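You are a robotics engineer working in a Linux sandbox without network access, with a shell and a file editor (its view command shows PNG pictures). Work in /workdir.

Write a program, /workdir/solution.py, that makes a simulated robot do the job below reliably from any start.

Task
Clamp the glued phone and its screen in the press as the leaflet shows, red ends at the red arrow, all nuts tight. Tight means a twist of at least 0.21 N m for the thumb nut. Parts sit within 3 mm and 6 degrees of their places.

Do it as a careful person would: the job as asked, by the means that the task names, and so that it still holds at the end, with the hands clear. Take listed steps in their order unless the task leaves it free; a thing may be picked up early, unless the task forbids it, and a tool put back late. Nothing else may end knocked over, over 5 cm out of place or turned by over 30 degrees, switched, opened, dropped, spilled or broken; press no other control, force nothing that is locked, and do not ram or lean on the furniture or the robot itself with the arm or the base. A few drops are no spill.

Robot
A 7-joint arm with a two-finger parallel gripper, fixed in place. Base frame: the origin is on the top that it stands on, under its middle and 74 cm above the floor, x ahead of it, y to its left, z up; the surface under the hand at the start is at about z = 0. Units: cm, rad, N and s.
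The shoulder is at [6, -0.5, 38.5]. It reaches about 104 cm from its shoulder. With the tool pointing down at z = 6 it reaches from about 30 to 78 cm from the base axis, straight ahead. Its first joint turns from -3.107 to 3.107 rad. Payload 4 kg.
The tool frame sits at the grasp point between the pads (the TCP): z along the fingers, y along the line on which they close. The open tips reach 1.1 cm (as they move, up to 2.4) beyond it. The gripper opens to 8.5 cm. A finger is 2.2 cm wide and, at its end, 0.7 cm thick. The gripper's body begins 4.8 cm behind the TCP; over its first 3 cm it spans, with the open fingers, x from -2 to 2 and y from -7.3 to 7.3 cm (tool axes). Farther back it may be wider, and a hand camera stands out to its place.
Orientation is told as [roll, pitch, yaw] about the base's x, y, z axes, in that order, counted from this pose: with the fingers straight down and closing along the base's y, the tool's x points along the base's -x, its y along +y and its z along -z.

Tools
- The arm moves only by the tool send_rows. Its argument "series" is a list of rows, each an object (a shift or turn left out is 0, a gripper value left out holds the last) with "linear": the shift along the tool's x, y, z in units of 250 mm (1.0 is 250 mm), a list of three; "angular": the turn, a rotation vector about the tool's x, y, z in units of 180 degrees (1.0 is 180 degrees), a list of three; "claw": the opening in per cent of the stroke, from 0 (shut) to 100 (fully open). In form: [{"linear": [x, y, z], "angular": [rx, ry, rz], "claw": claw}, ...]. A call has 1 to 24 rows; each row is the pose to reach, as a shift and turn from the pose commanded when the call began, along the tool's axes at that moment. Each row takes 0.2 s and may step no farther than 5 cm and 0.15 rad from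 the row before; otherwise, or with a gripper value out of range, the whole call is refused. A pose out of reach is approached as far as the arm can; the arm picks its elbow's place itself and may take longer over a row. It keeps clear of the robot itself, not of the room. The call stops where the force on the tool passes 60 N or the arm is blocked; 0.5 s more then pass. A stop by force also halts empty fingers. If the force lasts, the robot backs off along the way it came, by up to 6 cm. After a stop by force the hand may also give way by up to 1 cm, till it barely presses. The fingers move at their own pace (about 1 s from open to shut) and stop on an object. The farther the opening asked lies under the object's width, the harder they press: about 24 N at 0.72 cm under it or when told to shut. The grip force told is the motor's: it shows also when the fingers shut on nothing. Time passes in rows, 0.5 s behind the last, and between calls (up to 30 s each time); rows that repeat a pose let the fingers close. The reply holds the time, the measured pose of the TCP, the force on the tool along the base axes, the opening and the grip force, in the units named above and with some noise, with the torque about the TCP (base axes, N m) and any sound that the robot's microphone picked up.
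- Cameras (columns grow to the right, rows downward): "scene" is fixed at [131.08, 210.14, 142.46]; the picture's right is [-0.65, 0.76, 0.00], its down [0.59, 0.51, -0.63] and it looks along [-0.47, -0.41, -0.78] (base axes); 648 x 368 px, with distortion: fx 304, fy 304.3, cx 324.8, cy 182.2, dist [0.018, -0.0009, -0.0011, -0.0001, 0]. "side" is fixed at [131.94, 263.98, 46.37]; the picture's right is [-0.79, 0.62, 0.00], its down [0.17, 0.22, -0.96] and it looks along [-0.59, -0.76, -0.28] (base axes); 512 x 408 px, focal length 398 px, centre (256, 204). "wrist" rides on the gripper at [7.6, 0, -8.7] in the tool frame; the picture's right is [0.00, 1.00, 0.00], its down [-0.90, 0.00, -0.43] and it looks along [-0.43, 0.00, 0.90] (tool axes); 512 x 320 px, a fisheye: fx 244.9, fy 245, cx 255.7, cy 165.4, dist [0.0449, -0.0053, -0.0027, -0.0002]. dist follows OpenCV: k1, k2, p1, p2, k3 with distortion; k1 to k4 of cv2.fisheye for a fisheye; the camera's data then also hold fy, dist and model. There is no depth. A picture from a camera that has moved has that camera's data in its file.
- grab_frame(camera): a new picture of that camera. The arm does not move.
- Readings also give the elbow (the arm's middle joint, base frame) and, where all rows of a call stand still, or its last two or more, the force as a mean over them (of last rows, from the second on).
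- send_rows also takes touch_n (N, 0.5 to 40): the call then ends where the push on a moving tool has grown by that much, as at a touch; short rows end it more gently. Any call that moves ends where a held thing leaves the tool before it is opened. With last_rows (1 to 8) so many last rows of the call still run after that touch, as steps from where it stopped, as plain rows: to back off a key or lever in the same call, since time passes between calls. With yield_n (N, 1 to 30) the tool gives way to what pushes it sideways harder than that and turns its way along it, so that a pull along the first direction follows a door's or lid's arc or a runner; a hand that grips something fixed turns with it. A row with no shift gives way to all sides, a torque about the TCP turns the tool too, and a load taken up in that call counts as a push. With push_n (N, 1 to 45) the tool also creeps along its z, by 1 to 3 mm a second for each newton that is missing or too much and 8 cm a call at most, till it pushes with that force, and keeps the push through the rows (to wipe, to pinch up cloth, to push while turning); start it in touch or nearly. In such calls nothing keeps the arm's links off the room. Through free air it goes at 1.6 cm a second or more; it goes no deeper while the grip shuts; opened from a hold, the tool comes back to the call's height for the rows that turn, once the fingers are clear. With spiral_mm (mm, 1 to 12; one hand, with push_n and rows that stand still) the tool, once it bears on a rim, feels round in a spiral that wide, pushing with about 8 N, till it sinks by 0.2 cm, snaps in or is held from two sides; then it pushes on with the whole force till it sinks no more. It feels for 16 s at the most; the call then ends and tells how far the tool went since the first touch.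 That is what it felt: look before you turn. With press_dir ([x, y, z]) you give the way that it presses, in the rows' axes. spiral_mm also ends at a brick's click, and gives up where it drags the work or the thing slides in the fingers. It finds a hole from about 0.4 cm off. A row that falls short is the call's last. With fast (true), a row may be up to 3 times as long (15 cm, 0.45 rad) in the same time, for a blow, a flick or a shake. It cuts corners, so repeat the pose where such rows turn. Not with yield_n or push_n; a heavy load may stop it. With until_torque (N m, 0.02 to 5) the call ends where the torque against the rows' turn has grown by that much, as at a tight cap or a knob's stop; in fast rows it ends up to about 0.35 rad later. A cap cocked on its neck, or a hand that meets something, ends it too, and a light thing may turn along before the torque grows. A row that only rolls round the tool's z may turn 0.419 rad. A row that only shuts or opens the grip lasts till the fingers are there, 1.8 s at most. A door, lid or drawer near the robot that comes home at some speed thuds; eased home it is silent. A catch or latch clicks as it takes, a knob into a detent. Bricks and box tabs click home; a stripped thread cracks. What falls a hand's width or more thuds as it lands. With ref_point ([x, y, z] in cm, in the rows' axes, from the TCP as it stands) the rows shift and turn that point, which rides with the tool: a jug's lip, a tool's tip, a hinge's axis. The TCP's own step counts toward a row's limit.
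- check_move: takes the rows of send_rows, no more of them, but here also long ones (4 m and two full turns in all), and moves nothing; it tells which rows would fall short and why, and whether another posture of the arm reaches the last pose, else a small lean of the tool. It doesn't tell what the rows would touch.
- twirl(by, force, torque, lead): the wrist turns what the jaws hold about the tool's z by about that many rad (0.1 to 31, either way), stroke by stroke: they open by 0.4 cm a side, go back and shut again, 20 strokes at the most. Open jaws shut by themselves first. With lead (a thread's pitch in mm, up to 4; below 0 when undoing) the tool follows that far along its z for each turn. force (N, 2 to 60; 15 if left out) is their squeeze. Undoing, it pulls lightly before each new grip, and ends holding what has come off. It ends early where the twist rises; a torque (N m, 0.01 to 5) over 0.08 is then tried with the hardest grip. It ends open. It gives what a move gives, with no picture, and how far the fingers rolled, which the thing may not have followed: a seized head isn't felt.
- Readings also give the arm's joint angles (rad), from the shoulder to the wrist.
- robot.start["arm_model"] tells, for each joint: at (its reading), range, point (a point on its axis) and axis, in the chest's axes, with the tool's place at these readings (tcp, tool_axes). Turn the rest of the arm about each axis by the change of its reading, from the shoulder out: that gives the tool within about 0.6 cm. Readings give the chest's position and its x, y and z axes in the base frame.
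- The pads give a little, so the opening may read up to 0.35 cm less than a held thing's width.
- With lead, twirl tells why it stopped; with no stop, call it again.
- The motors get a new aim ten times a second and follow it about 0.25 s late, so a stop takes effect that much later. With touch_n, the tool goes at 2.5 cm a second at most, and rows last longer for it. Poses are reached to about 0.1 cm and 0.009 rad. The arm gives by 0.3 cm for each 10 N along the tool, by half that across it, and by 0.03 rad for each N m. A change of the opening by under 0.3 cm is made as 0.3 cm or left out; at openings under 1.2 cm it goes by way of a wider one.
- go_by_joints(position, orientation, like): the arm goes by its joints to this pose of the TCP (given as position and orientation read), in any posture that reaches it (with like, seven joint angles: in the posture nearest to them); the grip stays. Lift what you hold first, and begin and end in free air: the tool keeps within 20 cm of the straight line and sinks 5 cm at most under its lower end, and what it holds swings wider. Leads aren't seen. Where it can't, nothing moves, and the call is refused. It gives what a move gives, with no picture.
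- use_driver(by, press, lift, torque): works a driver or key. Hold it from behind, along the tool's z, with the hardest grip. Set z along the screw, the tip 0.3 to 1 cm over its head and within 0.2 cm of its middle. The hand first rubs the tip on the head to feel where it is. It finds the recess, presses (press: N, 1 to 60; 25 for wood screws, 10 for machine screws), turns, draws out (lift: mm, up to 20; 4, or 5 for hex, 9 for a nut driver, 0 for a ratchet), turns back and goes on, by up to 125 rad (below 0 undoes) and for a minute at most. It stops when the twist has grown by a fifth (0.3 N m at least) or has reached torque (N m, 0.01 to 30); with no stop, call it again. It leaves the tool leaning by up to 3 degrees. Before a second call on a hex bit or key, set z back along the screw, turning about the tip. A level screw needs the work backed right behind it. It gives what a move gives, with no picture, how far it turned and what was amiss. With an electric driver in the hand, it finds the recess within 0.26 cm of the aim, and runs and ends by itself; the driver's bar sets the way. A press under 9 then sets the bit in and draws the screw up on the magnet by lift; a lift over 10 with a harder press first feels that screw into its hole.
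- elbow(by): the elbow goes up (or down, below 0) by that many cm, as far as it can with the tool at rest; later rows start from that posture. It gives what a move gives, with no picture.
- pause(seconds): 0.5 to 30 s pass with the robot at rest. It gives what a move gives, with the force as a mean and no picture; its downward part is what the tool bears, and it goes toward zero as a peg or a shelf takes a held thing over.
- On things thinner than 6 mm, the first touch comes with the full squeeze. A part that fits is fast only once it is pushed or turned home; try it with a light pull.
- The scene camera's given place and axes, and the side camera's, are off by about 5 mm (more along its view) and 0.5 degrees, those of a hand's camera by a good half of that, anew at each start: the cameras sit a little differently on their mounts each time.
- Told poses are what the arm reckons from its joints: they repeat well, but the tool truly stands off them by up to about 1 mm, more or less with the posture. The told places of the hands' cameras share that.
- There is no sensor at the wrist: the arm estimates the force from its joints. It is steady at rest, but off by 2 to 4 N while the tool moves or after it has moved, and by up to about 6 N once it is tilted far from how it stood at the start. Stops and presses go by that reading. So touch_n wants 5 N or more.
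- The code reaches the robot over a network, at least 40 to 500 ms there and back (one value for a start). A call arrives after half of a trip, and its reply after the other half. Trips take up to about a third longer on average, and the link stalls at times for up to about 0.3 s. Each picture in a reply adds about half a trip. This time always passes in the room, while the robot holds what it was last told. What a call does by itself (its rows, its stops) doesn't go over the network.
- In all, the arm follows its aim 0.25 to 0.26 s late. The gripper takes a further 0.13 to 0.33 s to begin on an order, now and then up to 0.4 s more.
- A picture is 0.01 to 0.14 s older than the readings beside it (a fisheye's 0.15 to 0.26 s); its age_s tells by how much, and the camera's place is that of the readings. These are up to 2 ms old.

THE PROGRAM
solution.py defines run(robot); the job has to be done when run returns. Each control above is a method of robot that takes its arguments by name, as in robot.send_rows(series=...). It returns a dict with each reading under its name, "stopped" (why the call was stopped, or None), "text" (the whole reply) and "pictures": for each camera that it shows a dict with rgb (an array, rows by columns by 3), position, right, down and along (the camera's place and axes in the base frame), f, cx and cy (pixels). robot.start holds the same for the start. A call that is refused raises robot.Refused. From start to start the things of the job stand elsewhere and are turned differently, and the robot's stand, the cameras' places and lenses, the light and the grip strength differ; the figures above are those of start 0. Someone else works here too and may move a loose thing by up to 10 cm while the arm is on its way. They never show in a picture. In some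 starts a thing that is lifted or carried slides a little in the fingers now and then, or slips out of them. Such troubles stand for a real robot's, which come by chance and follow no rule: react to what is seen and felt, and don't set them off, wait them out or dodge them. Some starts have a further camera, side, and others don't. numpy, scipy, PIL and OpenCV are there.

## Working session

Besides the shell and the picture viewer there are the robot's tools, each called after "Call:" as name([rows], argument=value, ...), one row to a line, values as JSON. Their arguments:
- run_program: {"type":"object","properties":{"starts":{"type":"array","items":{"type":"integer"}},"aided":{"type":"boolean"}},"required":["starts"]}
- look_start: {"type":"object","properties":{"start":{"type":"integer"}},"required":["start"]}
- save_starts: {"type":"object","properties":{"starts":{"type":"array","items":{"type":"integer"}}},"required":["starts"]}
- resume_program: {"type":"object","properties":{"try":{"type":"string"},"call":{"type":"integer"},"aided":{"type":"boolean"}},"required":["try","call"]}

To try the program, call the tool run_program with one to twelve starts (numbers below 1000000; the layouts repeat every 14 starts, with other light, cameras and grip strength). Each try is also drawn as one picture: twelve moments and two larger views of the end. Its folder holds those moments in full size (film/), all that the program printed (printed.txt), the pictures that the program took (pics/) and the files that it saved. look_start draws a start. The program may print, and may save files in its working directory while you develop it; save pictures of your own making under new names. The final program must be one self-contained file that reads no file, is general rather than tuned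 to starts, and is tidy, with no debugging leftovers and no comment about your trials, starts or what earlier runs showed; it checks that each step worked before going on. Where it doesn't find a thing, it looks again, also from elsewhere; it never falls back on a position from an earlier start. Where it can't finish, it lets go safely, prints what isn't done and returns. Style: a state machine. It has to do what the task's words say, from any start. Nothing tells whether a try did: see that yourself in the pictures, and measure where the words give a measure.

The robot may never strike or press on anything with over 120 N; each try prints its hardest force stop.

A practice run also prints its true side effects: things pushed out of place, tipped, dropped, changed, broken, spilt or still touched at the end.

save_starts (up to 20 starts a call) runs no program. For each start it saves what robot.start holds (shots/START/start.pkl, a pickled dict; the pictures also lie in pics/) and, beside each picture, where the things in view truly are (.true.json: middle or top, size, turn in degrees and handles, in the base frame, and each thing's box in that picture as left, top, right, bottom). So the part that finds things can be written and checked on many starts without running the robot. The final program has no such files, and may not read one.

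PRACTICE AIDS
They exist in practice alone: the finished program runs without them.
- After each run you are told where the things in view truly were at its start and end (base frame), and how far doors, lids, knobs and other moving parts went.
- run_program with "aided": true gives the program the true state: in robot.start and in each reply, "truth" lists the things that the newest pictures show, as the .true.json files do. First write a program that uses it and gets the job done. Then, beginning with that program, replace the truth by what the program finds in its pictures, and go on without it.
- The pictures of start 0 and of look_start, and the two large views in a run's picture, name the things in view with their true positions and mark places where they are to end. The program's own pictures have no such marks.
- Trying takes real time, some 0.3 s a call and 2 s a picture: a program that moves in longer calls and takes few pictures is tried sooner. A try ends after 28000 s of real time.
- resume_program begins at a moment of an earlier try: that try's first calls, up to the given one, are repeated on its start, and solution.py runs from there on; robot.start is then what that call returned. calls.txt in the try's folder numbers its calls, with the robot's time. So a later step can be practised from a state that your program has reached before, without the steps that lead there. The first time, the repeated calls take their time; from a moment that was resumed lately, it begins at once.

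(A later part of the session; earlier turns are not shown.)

View /workdir/tmp/a.png

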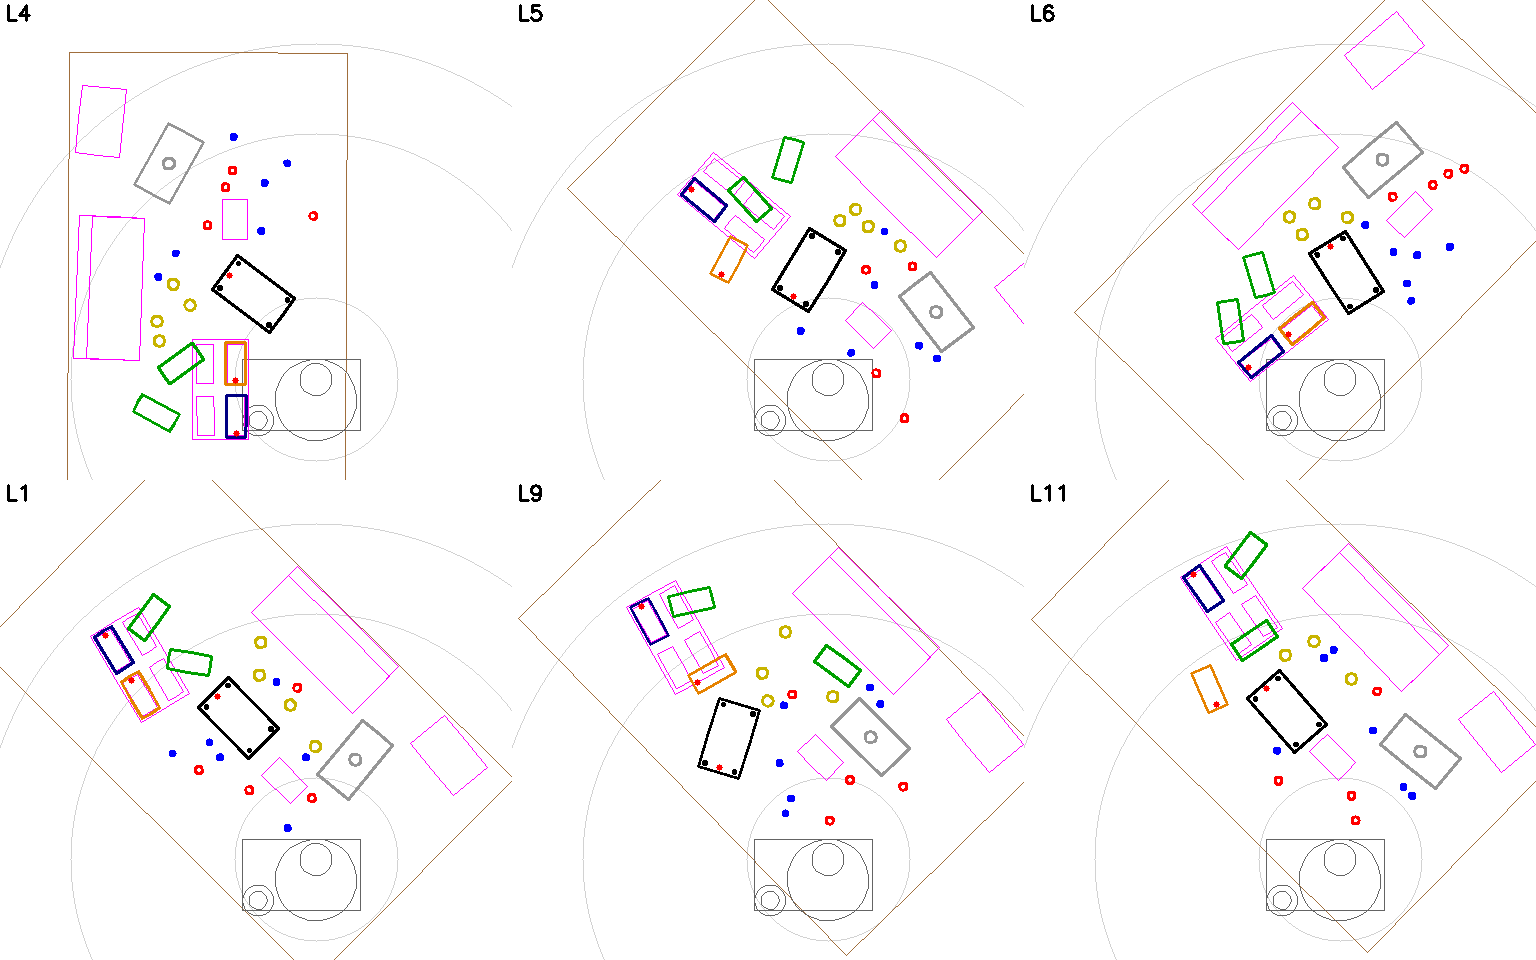

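```bash
cd /workdir; wc -l dev/src/*.py; cat dev/src/00_head.py dev/src/10_geometry.py dev/src/20_robot.py dev/src/30_arm.py
```

```text
   34 dev/src/00_head.py
  139 dev/src/10_geometry.py
  135 dev/src/20_robot.py
  149 dev/src/30_arm.py
  127 dev/src/40_camera.py
  101 dev/src/45_fit.py
   52 dev/src/50_room.py
  288 dev/src/55_things.py
  215 dev/src/60_bench.py
  229 dev/src/70_plan.py
  440 dev/src/80_job.py
 1909 total
"""Clamps a glued phone and its screen in the repair press, in the leaflet's order.

The wrist camera surveys the table and measures every part before it is taken and before it
is set down. Lengths are in cm, angles in rad, and poses are 4 x 4 matrices in the base frame.
"""
import contextlib
import copy
import heapq
import itertools
import math
from dataclasses import dataclass
from functools import cached_property

import cv2
import numpy as np
from scipy.optimize import linprog
from scipy.spatial.transform import Rotation

X, Y, Z = np.eye(3)
SIGNS = np.array(list(itertools.product((-1, 1), repeat=3)))


class Trouble(Exception):
    """A step did not work out; the state machine decides how to go on."""


class Dropped(Trouble):
    """The held part has left the fingers."""


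class Moved(Trouble):
    """A part no longer lies where it was seen."""


# ---------------------------------------------------------------------------- geometry

def shift(vector):
    vector = np.asarray(vector, float)
    pose = np.broadcast_to(np.eye(4), vector.shape[:-1] + (4, 4)).copy()
    pose[..., :3, 3] = vector
    return pose


def turn(vector):
    vector = np.asarray(vector, float)
    pose = shift(np.zeros_like(vector))
    pose[..., :3, :3] = Rotation.from_rotvec(vector.reshape(-1, 3)).as_matrix().reshape(vector.shape + (3,))
    return pose


def about(axis, angle):
    return turn(np.multiply.outer(angle, axis))


def level(x, y, z, yaw):
    return shift([x, y, z]) @ about(Z, yaw)


def yaw_of(pose):
    return np.arctan2(pose[..., 1, 0], pose[..., 0, 0])


def tilt_of(pose):
    """The angle between the pose's z axis and the vertical, either way up."""
    return np.arccos(np.clip(np.abs(pose[..., 2, 2]), 0, 1))


def rotation_of(pose):
    return Rotation.from_matrix(pose[..., :3, :3].reshape(-1, 3, 3)).as_rotvec().reshape(pose.shape[:-2] + (3,))


def invert(pose):
    return np.linalg.inv(pose)


def apply(pose, points):
    return np.asarray(points, float) @ np.swapaxes(pose[..., :3, :3], -1, -2) + pose[..., None, :3, 3]


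def norm(vectors):
    return np.linalg.norm(vectors, axis=-1)


def unit(vectors):
    return vectors / np.maximum(norm(vectors), 1e-9)[..., None]


def apart(a, b):
    """The level distance between two poses."""
    return norm(a[..., :2, 3] - b[..., :2, 3])


def between(a, b, fractions):
    """Poses on the straight way from a to b."""
    moved = shift(np.multiply.outer(fractions, b[:3, 3] - a[:3, 3]))
    return moved @ a @ about(rotation_of(invert(a) @ b), fractions)


def grid(*axes):
    return np.stack(np.meshgrid(*axes, indexing='ij'), -1).reshape(-1, len(axes)).astype(float)


DOWNWARD = about(X, math.pi)


@dataclass
class Solid:
    """A box whose upright edges are rounded off outward by a radius; without a box, a cylinder."""
    pose: np.ndarray
    half: tuple
    radius: float = 0.0

    @classmethod
    def span(cls, x, y, z, radius=0.0):
        ends = np.array([x, y, z], float)
        return cls(shift(ends.mean(1)), tuple(np.ptp(ends, axis=1) / 2), radius)

    @classmethod
    def rod(cls, x, y, z, radius):
        return cls.span((x, x), (y, y), z, radius)

    def moved(self, pose):
        return Solid(pose @ self.pose, self.half, self.radius)

    @property
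    def extent(self):
        return np.array(self.half) + (self.radius, self.radius, 0)

    @property
    def top(self):
        return self.pose[2, 3] + np.abs(self.pose[2, :3]) @ self.extent

    def corners(self):
        return apply(self.pose, SIGNS * self.extent)

    def skin(self):
        """Points round the upper and the lower rim."""
        rim = about(Z, np.arange(32) * math.pi / 16 + 0.01)[:, :3, 0]
        rim = np.sign(rim) * self.half + rim * self.radius
        rim = np.r_[rim, (rim + np.roll(rim, 1, 0)) / 2]
        return apply(self.pose, np.r_[rim - self.half[2] * Z, rim + self.half[2] * Z])

    def beads(self, spacing):
        """Points along the upright edges and the rims, as rows of x, y, z and radius."""
        half = np.array(self.half) if self.radius < 1.2 else self.extent * (0.8, 0.8, 1)
        radius = self.radius if self.radius < 1.2 else 0.0
        half[2] = max(half[2] - radius * 0.7, 0)
        points = grid(*(np.linspace(-h, h, math.ceil(2 * h / spacing) + 1) for h in half))
        points = points[(np.abs(points) > half - 1e-6).sum(1) >= 2]
        return np.c_[apply(self.pose, points), np.full(len(points), radius)]

    def distance(self, points):
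        """From points to the surface, below 0 inside."""
        out = np.abs((points - self.pose[:3, 3]) @ self.pose[:3, :3]) - self.half
        x, y, z = out[..., 0], out[..., 1], out[..., 2]
        side = np.hypot(np.maximum(x, 0), np.maximum(y, 0)) + np.minimum(np.maximum(x, y), 0) - self.radius
        return np.hypot(np.maximum(side, 0), np.maximum(z, 0)) + np.minimum(np.maximum(side, z), 0)

    def hides(self, eye, points):
        """Whether the solid lies between the eye and each point; its own surface it does not hide."""
        origin = (eye - self.pose[:3, 3]) @ self.pose[:3, :3]
        way = (points - eye) @ self.pose[:3, :3] + 1e-9
        extent = self.extent - 0.06
        near, far = (-extent - origin) / way, (extent - origin) / way
        enter, leave = np.minimum(near, far).max(-1), np.maximum(near, far).min(-1)
        if not any(self.half[:2]):
            square = (way[..., :2] ** 2).sum(-1)
            middle = -(way[..., :2] @ origin[:2]) / square
            depth = np.sqrt(np.maximum(middle ** 2 - (origin[:2] @ origin[:2] - extent[0] ** 2) / square, 0))
            enter, leave = np.maximum(enter, middle - depth), np.minimum(leave, middle + depth)
        return (enter < leave) & (enter < 1) & (leave > 0)


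# ---------------------------------------------------------------------------- the robot's body

STROKE = 8.52
STAND = [
    Solid.span((-9.1, 11.9), (-13, 21.5), (7, 10)),
    Solid.rod(0, 0, (0, 7), 12),
    Solid.rod(6, 0, (10, 43), 4.7),
    Solid.rod(-6, 17, (10, 11.5), 4.5),
    Solid.rod(-6, 17, (10, 88), 2.6),
    Solid.rod(-3.5, 19, (77, 89), 7),
]


def tip_reach(opening):
    """How far the finger tips stand out beyond the TCP."""
    return float(np.interp(opening, (0, 1.72, 3.44, 5.12, 6.85, 8.53), (2.39, 2.4, 2.31, 2.06, 1.68, 1.08)))


def finger_solids(opening):
    inner, tip = opening / 2, tip_reach(opening)
    links = [(1.1, inner, inner + 0.7, tip - 3.75, tip),
             (0.8, inner, inner + 1.3, tip - 4.0, tip - 0.55),
             (1.55, inner, inner + 2.0, tip - 5.0, tip - 3.7),
             (2.0, inner * 0.8, min(7.7, inner + 3.6), tip - 6.0, tip - 4.3),
             (2.0, inner * 0.5, min(7.7, inner + 5.0), -5.6, tip - 5.6)]
    return [Solid.span((-x, x), (side * y0, side * y1), (z0, z1)) for x, y0, y1, z0, z1 in links for side in (-1, 1)]


PALM = [
    Solid.span((-2.2, 2.2), (-7.5, 7.5), (-10.5, -5.0)),
    Solid.rod(0, 0, (-18, -8.5), 4.5),
    Solid.span((-6.0, -3), (-2.2, 2.2), (-12.7, -8.3)),
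    Solid.span((3.7, 10.4), (-2.3, 2.3), (-13.2, -8.2)),
    Solid.span((3.5, 8.6), (-5, 5), (-17.8, -13.9)),
]


class Kinematics:
    """The seven joints as screws, with a shoulder-elbow-wrist formula to start the solving from."""

    def __init__(self, start):
        model = start['arm_model']
        chest = shift(start['chest position'])
        chest[:3, :3] = Rotation.from_matrix(np.array(start['chest axes']).T).as_matrix()
        tool = shift(model['tcp'])
        tool[:3, :3] = Rotation.from_matrix(np.array(model['tool_axes']).T).as_matrix()
        self.low, self.high = np.array(model['range']).T
        self.axes, self.points = unit(np.array(model['axis'])) @ chest[:3, :3].T, apply(chest, model['point'])
        self.tool = chest @ tool
        self.tool, self.axes, self.points = self.forward(-np.array(model['at']))
        self.shoulder = np.r_[self.points[0, :2], self.points[1, 2]]
        self.lengths = np.diff([*self.points[1::2, 2], self.tool[2, 3]])

    def forward(self, joints):
        """The tool's pose, and each joint's axis and a point on it."""
        pose, axes, points = shift(np.zeros(joints.shape[:-1] + (3,))), [], []
        for axis, point, angle in zip(self.axes, self.points, np.moveaxis(joints, -1, 0)):
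            axes.append(pose[..., :3, :3] @ axis)
            points.append(pose[..., :3, :3] @ point + pose[..., :3, 3])
            screw = np.zeros((4, 4))
            screw[:3, :3] = np.cross(np.eye(3), axis)
            screw[:3, 3] = np.cross(point, axis)
            angle = np.asarray(angle)[..., None, None]
            pose = pose @ (np.eye(4) + np.sin(angle) * screw + (1 - np.cos(angle)) * (screw @ screw))
        return pose @ self.tool, np.stack(axes, -2), np.stack(points, -2)

    def posture(self, tools, swivel):
        """Rough joint angles, with the elbow swung out by swivel."""
        upper, lower, hand = self.lengths
        wrist = tools[:, :3, 3] - hand * tools[:, :3, 2] - self.shoulder
        elbow = np.arccos(np.clip((norm(wrist) ** 2 - upper ** 2 - lower ** 2) / (2 * upper * lower), -1, 0.99))
        lean = np.arccos(unit(wrist)[:, 2]) - np.arctan2(lower * np.sin(elbow), upper + lower * np.cos(elbow))
        arm = turn(unit(wrist) * np.reshape(swivel, (-1, 1))) @ about(Z, np.arctan2(wrist[:, 1], wrist[:, 0])) @ about(Y, lean)
        rest = np.swapaxes((arm @ about(Y, elbow))[:, :3, :3], 1, 2) @ tools[:, :3, :3] @ self.tool[:3, :3].T

        def split(m):
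            return np.arctan2(m[:, 1, 2], m[:, 0, 2]), np.arccos(np.clip(m[:, 2, 2], -1, 1)), np.arctan2(m[:, 2, 1], -m[:, 2, 0])

        (a, b, c), (d, e, f) = split(arm), split(rest)
        return np.stack([a, b, -c, elbow, -d, e, -f], -1)

    def solve(self, tools, joints, steps=4, spare=0.05):
        """Joint angles for the tool poses, starting from those given, and which of them reach."""
        for step in range(steps + 1):
            joints = np.clip(joints, self.low + spare, self.high - spare)
            poses, axes, points = self.forward(joints)
            error = np.concatenate([tools[..., :3, 3] - poses[..., :3, 3], 30 * rotation_of(tools @ invert(poses))], -1)
            if step < steps:
                columns = np.concatenate([np.cross(axes, poses[..., None, :3, 3] - points), 30 * axes], -1)
                gram = np.swapaxes(columns, -1, -2) @ columns + np.eye(6)
                change = (columns @ np.linalg.solve(gram, error[..., None]))[..., 0]
                joints = joints + change / np.maximum(1, np.abs(change).max(-1, keepdims=True) / 0.4)
        return joints, norm(error) < 0.15

    def beads(self, joints):
        """Spheres that cover the upper arm, the forearm and the wrist."""
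        tools, _, points = self.forward(joints)
        knots = np.stack([points[..., 1, :], points[..., 3, :], points[..., 5, :], tools[..., :3, 3] - 18 * tools[..., :3, 2]], -2)
        places = np.r_[np.linspace(0.45, 1, 6), np.linspace(1, 2, 8)[1:], np.linspace(2, 3, 4)[1:]]
        radii = np.interp(places, (0.45, 1, 1.4, 2, 3), (5.5, 7.5, 5.2, 6.2, 4.8))
        return np.maximum(1 - np.abs(places[:, None] - np.arange(4)), 0) @ knots, radii


class Space:
    """Tells how near the hand, with what it holds, and the arm come to the things around."""

    def __init__(self, kinematics, solids, opening, load=()):
        self.kinematics, self.solids = kinematics, solids
        self.hand = finger_solids(opening) + PALM + list(load)
        self.hand_beads = np.vstack([solid.beads(2.5) for solid in self.hand])
        self.thin = np.vstack([solid.beads(0.8 if solid.radius else 2.5) for solid in solids if max(solid.half) < 25])

    def hand_gap(self, tools, far=4.0):
        """The least distance, up to far, for each tool pose."""
        gaps = np.full(len(tools), far)
        centres = tools[:, :3, 3] - 5 * tools[:, :3, 2]
        beads = apply(tools, self.hand_beads[:, :3])
        for solid in self.solids:
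            near = solid.distance(centres) < 17 + far
            if near.any() and solid.extent[:2].max() > 1.2:
                gaps[near] = np.minimum(gaps[near], (solid.distance(beads[near]) - self.hand_beads[:, 3]).min(1))
        index, bead = np.nonzero(norm(centres[:, None] - self.thin[:, :3]) < 17 + far)
        local = np.einsum('nji,nj->ni', tools[index, :3, :3], self.thin[bead, :3] - tools[index, :3, 3])
        for solid in self.hand:
            np.minimum.at(gaps, index, solid.distance(local) - self.thin[bead, 3])
        return gaps

    def arm_gap(self, joints):
        beads, radii = self.kinematics.beads(joints)
        return np.min([(solid.distance(beads) - radii).min(-1) for solid in self.solids if max(solid.half) > 1.2], axis=0)

    def gap(self, joints):
        return np.minimum(self.hand_gap(self.kinematics.forward(joints)[0]), self.arm_gap(joints))


# ---------------------------------------------------------------------------- motion

UPRIGHT_TOOL = np.diag([-1.0, 1.0, -1.0, 1.0])
SWIVELS = (0, 0.4, -0.4, 0.8, -0.8, 1.2, -1.2)
LEAST_BEND = 0.22  # of the wrist, which is singular when straight
LONGEST_SWING = (0.7,) * 6 + (2.0,)  # for each joint, in one call
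MAST_BEARING = 2.1  # the first joint does not get the arm past the camera mast


def is_usable(joints):
    return (joints[..., 5] > LEAST_BEND) & (joints[..., 0] < MAST_BEARING)


class Arm:
    """Moves the robot and keeps its latest readings."""

    def __init__(self, robot):
        self.robot = robot
        self.kinematics = Kinematics(robot.start)
        self.random = np.random.default_rng(0)
        self.note(robot.start)

    def note(self, reply, may_stop=False):
        """Takes over a reply's readings; returns why the call was stopped, where a stop is in order."""
        self.pose = shift(reply['position']) @ turn(Rotation.from_euler('xyz', reply['orientation']).as_rotvec()) @ UPRIGHT_TOOL
        self.joints = np.array(reply['joint angles'])
        self.opening = reply['opening']
        stopped = reply.get('stopped')
        if stopped and 'left the tool' in stopped:
            raise Dropped(stopped)
        if stopped and not may_stop:
            raise Trouble(stopped)
        return stopped

    def radius(self, point):
        """The level distance from the shoulder."""
        return norm((point - self.kinematics.shoulder)[:2])

    def rest(self, seconds=0.5):
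        self.note(self.robot.pause(seconds=seconds))

    def send(self, poses, opening=None, **options):
        claw = {} if opening is None else {'claw': float(np.clip(100 * opening / STROKE, 0, 100))}
        rows = [{'linear': (step[:3, 3] / 25).tolist(), 'angular': (rotation_of(step) / math.pi).tolist(), **claw}
                for step in invert(self.pose) @ np.asarray(poses)]
        return self.note(self.robot.send_rows(series=rows, **options), may_stop=bool(options))

    def glide(self, target, stride=1.5, **options):
        """Moves the tool straight to the target; returns whether a touch, if one was asked for, ended the move."""
        for _ in range(2):
            step = invert(self.pose) @ target
            count = math.ceil(max(norm(step[:3, 3]) / stride, norm(rotation_of(step)) / 0.08, 1))
            poses = between(self.pose, target, np.arange(1, count + 1) / count)
            if any(self.send(poses[first:first + 24], **options) for first in range(0, count, 24)):
                return True
            if 'push_n' in options or norm(self.pose[:3, 3] - target[:3, 3]) < 0.6:
                return False
        raise Trouble('the arm fell short')

    def grip(self, opening):
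        self.send([self.pose] * 2, opening)

    def pressing(self, force):
        """The options that make a call push straight down."""
        return {'push_n': force, 'press_dir': (-self.pose[2, :3]).tolist()}

    def feel_for_hole(self):
        self.send([self.pose] * 3, spiral_mm=4, **self.pressing(10))

    def twirl(self, angle, torque, lead):
        """Turns what is between the fingers; returns whether the torque was reached, and how far they rolled."""
        reply = self.robot.twirl(by=angle, force=20, torque=torque, lead=lead)
        stopped = self.note(reply, may_stop=True)
        return bool(stopped) and 'torque asked for' in stopped, reply['fingers rolled']

    def postures(self, tools, space, spare=0.05):
        """The handiest posture for each tool pose and its cost, which is infinite where there is none."""
        every, swivel = np.repeat(tools, len(SWIVELS), 0), np.tile(SWIVELS, len(tools))
        joints = self.kinematics.posture(every, swivel)
        cost = np.full(len(every), np.inf)
        likely = np.flatnonzero((np.abs(joints) < self.kinematics.high + 0.05).all(1))
        if len(likely):
            joints[likely], reached = self.kinematics.solve(every[likely], joints[likely], spare=spare)
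            room = (self.kinematics.high - np.abs(joints[likely])).clip(max=1)
            gap = space.arm_gap(joints[likely])
            strain = 3 * (np.maximum(0, (0.6, 0.3, 0.6, 0.08, 0.9, 0.3, 0.9) - room) ** 2).sum(1) + 0.2 * np.maximum(0, 5 - gap)
            strain += 0.5 * np.abs(swivel[likely]) + 4 * np.maximum(0, 0.5 - joints[likely, 5])
            cost[likely] = np.where(reached & (gap > 0.5) & is_usable(joints[likely]), strain, np.inf)
        cost, joints = cost.reshape(len(tools), -1), joints.reshape(len(tools), -1, 7)
        return joints[np.arange(len(tools)), cost.argmin(1)], cost.min(1)

    def route(self, goal, space):
        """Postures that lead from here to the goal clear of everything, by a lazy search over raised waypoints."""
        kinematics, count = self.kinematics, 60
        ends = np.array([self.joints, goal])
        end_places, end_gaps = kinematics.forward(ends)[0][:, :3, 3], space.gap(ends)
        share = np.r_[0, 0, 0, 1, 1, 1, self.random.uniform(0, 1, count).round(1)][:, None]
        seeds = ends[0] + share * (ends[1] - ends[0])
        lifts = np.r_[[Z * height for height in (4, 10, 20) * 2], self.random.uniform((-15, -15, 3), (15, 15, 30), (count, 3))]
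        tools = shift(lifts) @ kinematics.forward(seeds)[0]
        seeds[6:] += self.random.normal(0, 0.4, (count, 7)) * (0, 0, 1, 0, 1, 0, 0)
        vias = kinematics.solve(tools, seeds, steps=6, spare=0.1)[0]
        nodes = np.r_[ends, vias[is_usable(vias) & (space.gap(vias) > min(*end_gaps, 2.0))]]
        places = kinematics.forward(nodes)[0][:, :3, 3]
        lengths = norm((nodes[:, None] - nodes) * (20, 20, 12, 15, 8, 8, 3)) + norm(places[:, None] - places) + 6

        def is_free(a, b):
            path = np.linspace(nodes[a], nodes[b], int(lengths[a, b] / 2.2) + 2)
            away = norm(kinematics.forward(path)[0][:, None, :3, 3] - end_places)
            return (space.gap(path) >= np.minimum(1.8, (end_gaps - 0.15 + 0.1 * away).min(1))).all()

        queue, done = [(lengths[0, 1], 0.0, [0])], set()
        while queue:
            _, cost, path = heapq.heappop(queue)
            if path[-1] in done or (len(path) > 1 and not is_free(*path[-2:])):
                continue
            if path[-1] == 1:
                return nodes[path]
            done.add(path[-1])
            for node in set(range(len(nodes))) - done:
                total = cost + lengths[path[-1], node]
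                heapq.heappush(queue, (total + lengths[node, 1], total, path + [node]))
        return None

    def swing(self, joints):
        """Goes to a posture near by; returns whether the arm got there by its joints, and not just the tool by rows."""
        tools = self.kinematics.forward(np.linspace(self.joints, joints, 4)[1:])[0]
        angles = Rotation.from_matrix((tools[-1] @ UPRIGHT_TOOL)[:3, :3]).as_euler('xyz')
        try:
            self.note(self.robot.go_by_joints(position=tools[-1, :3, 3].tolist(), orientation=angles.tolist(), like=joints.tolist()))
            return True
        except self.robot.Refused:
            for tool in tools:
                self.glide(tool)
            return False

    def travel(self, goal, space):
        """Goes to a posture on a way that is free."""
        for _ in range(6):
            if (route := self.route(goal, space)) is None:
                continue
            stops = [joints for start, end in zip(route, route[1:])
                     for joints in np.linspace(start, end, math.floor((np.abs(end - start) / LONGEST_SWING).max()) + 2)[1:]]
            if all(self.swing(joints) for joints in filter(is_usable, stops[:-1])):
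                self.swing(goal)
                return
        raise Trouble('there is no free way for the arm')
```

```bash
cd /workdir; cat dev/src/80_job.py
```

```text
# ---------------------------------------------------------------------------- the job

THREAD_PITCH = 1.25  # mm
SNUG, TIGHT = 0.15, 0.4  # N m; tight is over the 0.21 asked for by more than the arm's own friction
NUT_ON, NUT_HOME = 7.5, 6.9  # heights of a nut's underside: where the thread begins, and about down on the bush
PATIENCE = 70  # so many states may pass without a step being done


@dataclass
class Step:
    """A part goes to a seat in the base's frame; from the entry height on, pegs, posts or a hole guide it."""
    kind: Kind
    seat: np.ndarray
    entry: float


@dataclass
class Turning:
    """A nut, posed in the base's frame, is to be turned until it takes the torque."""
    nut: Thing
    torque: float
    stalls: int = 0  # so many times in a row it has not come down
    misses: int = 0  # so many times in a row it was not to be seen


def leaflet_steps():
    layers = ((PAD, 1.4), (PHONE, 2.4), (SCREEN, 3.1), (PAD, 3.35))
    return ([Step(PEG, shift([x, y, 0.4]), BASE_TOP) for x, y in HOLES]
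            + [Step(kind, shift(Z * height), 4.2) for kind, height in layers]
            + [Step(PLATE, shift(Z * 4.35), POST_TOP)]
            + [Step(BUSH, shift([x, y, 5.35]), POST_TOP) for x, y in POSTS]
            + [Step(NUT, shift([x, y, NUT_ON]), POST_TOP) for x, y in POSTS])


class Job:
    """The state machine. Each state is a method that returns the next one, or None at the end."""

    def __init__(self, robot):
        self.arm = Arm(robot)
        self.bench = Bench(self.arm)
        self.planner = Planner(self.arm, self.bench)
        self.steps = leaflet_steps()
        self.views = []  # the pictures of the survey
        self.part = None  # the loose part that is being fetched
        self.move = Move()  # where the hand works, or is to work next
        self.exit = None  # where the hand has to go back to before it may travel
        self.doubts = []  # places that have to be looked at before the work goes on
        self.turnings = []  # the nuts to be turned next, each with its torque
        self.rounds = []  # for each round of tightening, the most that a nut was turned
        self.effort = 0

    def run(self):
        state = self.survey
        while state:
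            self.effort += 1
            try:
                state = state() if self.effort < PATIENCE else self.give_up()
            except (Trouble, self.arm.robot.Refused) as trouble:
                state = self.after_setback(trouble)

    def after_setback(self, trouble):
        print(f'Setback: {trouble}.')
        if isinstance(trouble, Dropped):
            self.bench.held = None
            self.doubts.append(self.arm.pose[:3, 3])
        elif self.move:
            self.doubts.append(self.move.tool[:3, 3])
            if not isinstance(trouble, Moved):
                self.planner.failed.append(self.move.tool)
        return self.recover

    @property
    def step(self):
        return self.steps[0]

    def seat_of(self, part):
        """The seat that the part is to go to now; None if it is not its turn."""
        return self.step.seat if self.steps and part.kind is self.step.kind else None

    def is_seated(self, part):
        """Whether the part lies in the seat of this step; a nut may be anywhere on the thread."""
        seat = self.bench.base.pose @ self.step.seat
        return any(part.lies_at(shift(-depth * Z) @ seat) for depth in ((0, 0.6) if part.kind is NUT else (0,)))

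    def enter_in_press(self):
        step = self.steps.pop(0)
        self.bench.seated.append(Thing(step.kind, step.seat))
        if step.kind is NUT:
            self.turnings.append(Turning(self.bench.seated[-1], SNUG))

    def step_done(self):
        self.effort, self.planner.failed = 0, []
        return self.choose

    def approach(self):
        """Travels to where the way to the planned work begins."""
        self.arm.travel(self.move.joints, self.bench.airspace())
        self.exit = self.arm.pose[:3, 3]

    def back_out(self):
        if self.exit is not None:
            self.arm.glide(shift(self.exit - self.arm.pose[:3, 3]) @ self.arm.pose, 1.0)
        self.exit = None

    def advance(self, target):
        if self.arm.glide(target, 0.5, touch_n=10):
            raise Trouble('the hand met something on its way')

    def sight(self, views):
        """Measures the part that the hand is going for; returns whether it still lies as the plan has it."""
        part, planned = self.part, copy.copy(self.part)
        if not (self.bench.follow(part, views[-1:]) and self.bench.follow(part, views)):
            raise Moved(f'the {part.kind.name} is not where it was')
        return norm(part.middle - planned.middle) < 1.2 and norm(rotation_of(invert(planned.pose) @ part.pose)) < 0.3

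    def sees_hold(self, view):
        """Whether the picture shows how the part sits in the fingers."""
        kind = self.bench.held.kind
        if self.arm.opening < kind.width - 0.6:
            raise Dropped(f'the {kind.name} has left the fingers')
        return self.bench.follow_held(view)

    def let_go(self):
        kind, self.bench.held = self.bench.held.kind, None
        self.arm.grip(kind.width + RELEASE_BY)
        self.back_out()

    # ---- finding things

    def survey(self):
        """Looks the table over from high up, for the room and the large things."""
        arm, bench = self.arm, self.bench
        arm.glide(shift(Z * max(0, 38 - arm.pose[2, 3])) @ arm.pose)
        self.views = bench.look_over(bench.look_around(), 11)
        bench.calibrate(self.views)
        bench.take_stock(FIXTURES, self.views, bench.table)
        return self.calibrate

    def calibrate(self):
        """Measures the base and the camera from close by, and then finds the parts in all the pictures."""
        bench = self.bench
        close = [bench.look_at(bench.base.middle, distance, yaw_of(bench.base.pose) + side * math.pi / 2)
                 for side, distance in enumerate((30, 20, 22, 20))]
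        bench.calibrate(close)
        bench.take_stock(FIXTURES + PARTS, self.views + close, bench.table)
        self.views = []
        return self.search if any(bench.missing(kind) for kind in PARTS) else self.choose

    def search(self):
        """Looks the whole table over again, from other places, for what is missing."""
        bench = self.bench
        self.effort += 10
        views = bench.look_over([], 8)
        if not bench.follow_press(views):
            bench.find_press(views)
        bench.take_stock(FIXTURES, views, bench.table)
        bench.take_stock(PARTS, views, bench.table, fallen=True)
        return self.choose

    def recover(self):
        """Backs away from where something went wrong; what the hand still holds is then set aside."""
        if self.views or not self.bench.every(BASE):
            self.bench.things, self.effort = [], self.effort + 10
            return self.survey
        move, self.move = self.move, Move()
        try:
            if move and self.exit is not None and not self.bench.held:
                self.arm.grip(move.opening)
            self.back_out()
        finally:
            self.exit = None
        if self.bench.held:
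            return self.park
        return self.choose if self.doubts else self.search

    def examine(self):
        """Looks closely at a place in doubt, from three sides."""
        bench, place, self.move = self.bench, self.doubts.pop() * (1, 1, 0), Move()
        bearing = math.atan2(*(place - self.arm.kinematics.shoulder)[1::-1])
        views = [bench.look_at(place, distance, bearing + side) for distance, side in ((26, -1.2), (36, 0), (26, 1.2))]
        bench.review(views, Solid(shift(place), (22, 22, 20)))
        return self.choose

    # ---- fetching a part

    def choose(self):
        """Picks the part for the next step and a way to take it. What has strayed into the press comes first."""
        bench, planner = self.bench, self.planner
        if self.doubts:
            return self.examine
        if self.turnings:
            return self.reach_nut
        if not self.steps:
            return self.tighten
        for part in bench.every(self.step.kind):
            if self.is_seated(part):
                bench.things.remove(part)
                self.enter_in_press()
                return self.step_done()
        strays = [part for part in bench.every(*PARTS) if ground(part.middle[None], [bench.base])[0] > 0]
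        parts = sorted(strays or bench.every(self.step.kind), key=lambda part: abs(self.arm.radius(part.middle) - HANDY))
        if not parts:
            return self.search
        for self.part in parts:
            self.move = planner.picking(self.part, self.seat_of(self.part))
            if self.move.cost < TOWING_COST:
                return self.take
        for self.part in parts:
            self.move = planner.towing(self.part) if self.part.kind in FLATS else planner.nudging(self.part)
            if self.move:
                return self.drag
        self.doubts.append(self.part.middle)
        self.effort += 15
        raise Trouble(f'there is no way to take the {self.part.kind.name}')

    def drag(self):
        """Draws a part that cannot be taken where it lies to a better place: a flat one by its top, others by their sides."""
        arm, part, move = self.arm, self.part, self.move
        touch = invert(part.pose) @ move.tool
        arm.grip(move.opening)
        self.approach()
        if not self.sight([self.bench.look()]):
            self.back_out()
            return self.choose
        self.advance(shift(0.1 * move.way) @ part.pose @ touch)
        if part.kind in FLATS:
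            arm.glide(shift(-0.6 * Z) @ part.pose @ touch, 0.15, touch_n=5)
            arm.send([arm.pose] * 4, **arm.pressing(7))
            arm.glide(shift(move.pull) @ arm.pose, 0.4, **arm.pressing(7))
        else:
            self.advance(part.pose @ touch)
            arm.grip(part.kind.width - 0.3)
            self.advance(shift(move.pull + 0.1 * Z) @ arm.pose)
            arm.grip(move.opening)
        arm.glide(shift(Z) @ arm.pose)
        self.exit = self.exit + move.pull
        self.back_out()
        self.doubts.append(part.middle + move.pull)
        return self.choose

    def take(self):
        """Closes in on the part, measuring it twice on the way, grips it and lifts it."""
        arm, bench, part, move = self.arm, self.bench, self.part, self.move
        grasp = invert(part.pose) @ move.tool
        arm.grip(move.opening)
        self.approach()
        views = []
        for share in (0.4, 0.15):
            views.append(bench.look())
            if not self.sight(views):
                self.back_out()
                return self.choose
            self.advance(shift(share * move.way) @ part.pose @ grasp)
        target = part.pose @ grasp
        arm.glide(target, 0.3, touch_n=8)
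        if norm(arm.pose[:3, 3] - target[:3, 3]) > 0.35:
            raise Trouble('the fingers met something')
        arm.grip(part.kind.width - 1.0)
        if abs(arm.opening - part.kind.width + 0.1) > 0.35:
            raise Trouble(f'the fingers missed the {part.kind.name}')
        bench.things.remove(part)
        bench.held = Thing(part.kind, invert(grasp))
        self.back_out()
        return self.carry

    def carry(self):
        """Brings the part over its seat, if this grip allows that."""
        held = self.bench.held
        if not self.sees_hold(self.bench.look()) or self.seat_of(held) is None:
            return self.park
        self.move = self.planner.seating(held, self.step.seat)
        if self.move.cost > PARKING_COST:
            return self.park
        self.approach()
        return self.seat

    def park(self):
        """Sets the part down on the table, to be taken anew from there."""
        arm, bench, held = self.arm, self.bench, self.bench.held
        self.move = self.planner.parking(held, self.seat_of(held))
        if not self.move:
            self.effort += 15
            raise Trouble(f'there is no place to set the {held.kind.name} down')
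        goal = self.move.tool @ held.pose
        self.approach()
        self.sees_hold(bench.look())
        self.advance(shift(Z) @ goal @ invert(held.pose))
        arm.glide(shift(-0.1 * Z) @ goal @ invert(held.pose), 0.15, touch_n=6)
        bench.things.append(Thing(held.kind, arm.pose @ held.pose).on_table())
        self.let_go()
        return self.choose

    # ---- putting it in the press

    def seat(self):
        """Lowers the part to its seat, measuring it and the base twice on the way."""
        arm, bench, step, held = self.arm, self.bench, self.step, self.bench.held
        goal, planned = invert(bench.base.pose) @ self.move.tool @ held.pose, held.middle

        def tool_at(height):
            return shift(Z * height) @ bench.base.pose @ goal @ invert(held.pose)

        def is_down():
            return arm.pose[2, 3] - tool_at(0)[2, 3] < 0.3

        entry = step.entry - step.seat[2, 3]
        for clearance in (1.0, 0.5):
            view = bench.look()
            if not self.sees_hold(view) or norm(held.middle - planned) > 0.4:
                self.back_out()
                return self.carry
            if not bench.follow_press([view]):
                raise Trouble('the base is not where it was')
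            self.advance(tool_at(entry + clearance))
        arm.glide(tool_at(0.05 if step.kind in FLATS else -0.2), 0.15, touch_n=6 if step.kind.is_round else 10)
        if step.kind.is_round and not is_down():
            arm.feel_for_hole()
        self.sees_hold(bench.look())
        if not is_down():
            raise Trouble(f'the {step.kind.name} does not go down to its seat')
        if step.kind is NUT:
            bench.held = None
            self.enter_in_press()
            return self.screw
        self.let_go()
        return self.confirm

    def confirm(self):
        """Checks that the part has stayed in its seat."""
        bench, view = self.bench, self.bench.look()
        bench.follow_press([view])
        part = Thing(self.step.kind, bench.base.pose @ self.step.seat)
        bench.things.append(part)
        if not (bench.follow(part, [view]) and self.is_seated(part)):
            raise Trouble(f'the {part.kind.name} does not show in its seat')
        return self.choose

    # ---- the nuts

    def sees_nut(self, nut, view):
        """Measures how far down its post the nut is; returns whether the picture shows it there."""
        base = self.bench.base
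        pose, support = fit(NUT.outlines[:1], base.pose @ nut.pose, [view], (0.05, 0.05, 0.4, 0, 0, 0), reach=0.5)
        if support > 0.5:
            nut.pose = shift(Z * ((invert(base.pose) @ pose)[2, 3] - nut.pose[2, 3])) @ nut.pose
        return support > 0.5

    def check_nut(self, turning):
        """Looks at the nut that is being turned. One that stays out of sight has to be found and put on again."""
        bench, view = self.bench, self.bench.look()
        bench.follow_press([view])
        turning.misses = 0 if self.sees_nut(turning.nut, view) else turning.misses + 1
        if turning.misses > 1 and turning.torque == SNUG:
            bench.seated.remove(self.turnings.pop(0).nut)
            self.steps.insert(0, Step(NUT, shift([*turning.nut.pose[:2, 3], NUT_ON]), POST_TOP))
        if turning.misses:
            raise Trouble('the nut does not show on its post')

    def round_nut(self, nut):
        """The tool's pose with the fingers round the nut: leaning as planned, and rolled as it is now."""
        upright = self.move.tool @ about(Z, yaw_of(invert(self.move.tool) @ self.arm.pose))
        tips = apply(upright, [tip_reach(NUT.width) * Z])[0]
        return shift((self.bench.base.pose @ nut.pose)[:3, 3] + NUT.tip_height * Z - tips) @ upright

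    def reach_nut(self):
        """Brings the open fingers round the nut that is to be turned."""
        turning = self.turnings[0]
        self.move = self.planner.turning(Thing(NUT, self.bench.base.pose @ turning.nut.pose))
        if not self.move:
            self.effort += 15
            raise Trouble('a nut is out of reach')
        self.arm.grip(self.move.opening)
        self.approach()
        self.check_nut(turning)
        self.advance(self.round_nut(turning.nut))
        return self.screw

    def screw(self):
        """Turns the nut by two turns at the most, until it is down on its bush and takes the torque."""
        turning = self.turnings[0]
        nut, height = turning.nut, turning.nut.pose[2, 3]
        firm, rolled = self.arm.twirl(4 * math.pi, turning.torque, THREAD_PITCH)
        self.check_nut(turning)
        if self.rounds:
            self.rounds[-1] = max(self.rounds[-1], rolled)
        if nut.pose[2, 3] < NUT_HOME and (firm or turning.torque == SNUG):
            self.turnings.pop(0)
            self.back_out()
            return self.step_done()
        turning.stalls = turning.stalls + 1 if nut.pose[2, 3] > height - 0.05 else 0
        self.arm.glide(self.round_nut(nut), 0.3)
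        return self.unscrew if turning.stalls > 3 else self.screw

    def unscrew(self):
        """Turns a nut that does not go on back by a turn, so that it may find its thread."""
        self.turnings[0].stalls = 0
        self.effort += 10
        self.arm.twirl(-2 * math.pi, TIGHT, -THREAD_PITCH)
        self.arm.grip(self.move.opening)
        self.check_nut(self.turnings[0])
        self.arm.glide(self.round_nut(self.turnings[0].nut), 0.3)
        return self.screw

    def tighten(self):
        """Has the nuts tightened crosswise, round after round, until none of them gives any more."""
        if len(self.rounds) > 1 and (self.rounds[-1] < 0.4 or len(self.rounds) == 4):
            return self.finish
        self.rounds.append(0.0)
        self.turnings = [Turning(nut, TIGHT) for nut in self.bench.seated if nut.kind is NUT]
        return self.choose

    # ---- the end

    def finish(self):
        """Draws the hand well back and checks that the press shows with all its nuts down."""
        bench, self.move = self.bench, Move()
        view = bench.look_at(bench.base.middle, 30, self.arm.random.uniform(-math.pi, math.pi))
        nuts = [part for part in bench.seated if part.kind is NUT]
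        if not (bench.follow_press([view]) and all(self.sees_nut(nut, view) for nut in nuts)):
            self.effort += 10
            raise Trouble('the finished press does not show')
        print('Done: the press is assembled and all four nuts are tight.')

    def give_up(self):
        """Sets down what the hand holds, draws the hand back and says what is left to do."""
        arm, bench = self.arm, self.bench
        with contextlib.suppress(Trouble, arm.robot.Refused):
            self.back_out()
            if bench.held:
                self.park()
        with contextlib.suppress(Trouble, arm.robot.Refused):
            if bench.held:
                self.exit = arm.pose[:3, 3]
                arm.glide(shift(-arm.pose[2, 3] * Z) @ arm.pose, 0.3, touch_n=6)
                self.let_go()
        print('Not done:', ', '.join([step.kind.name for step in self.steps] + ['tightening the nuts']))


def run(robot):
    Job(robot).run()
```

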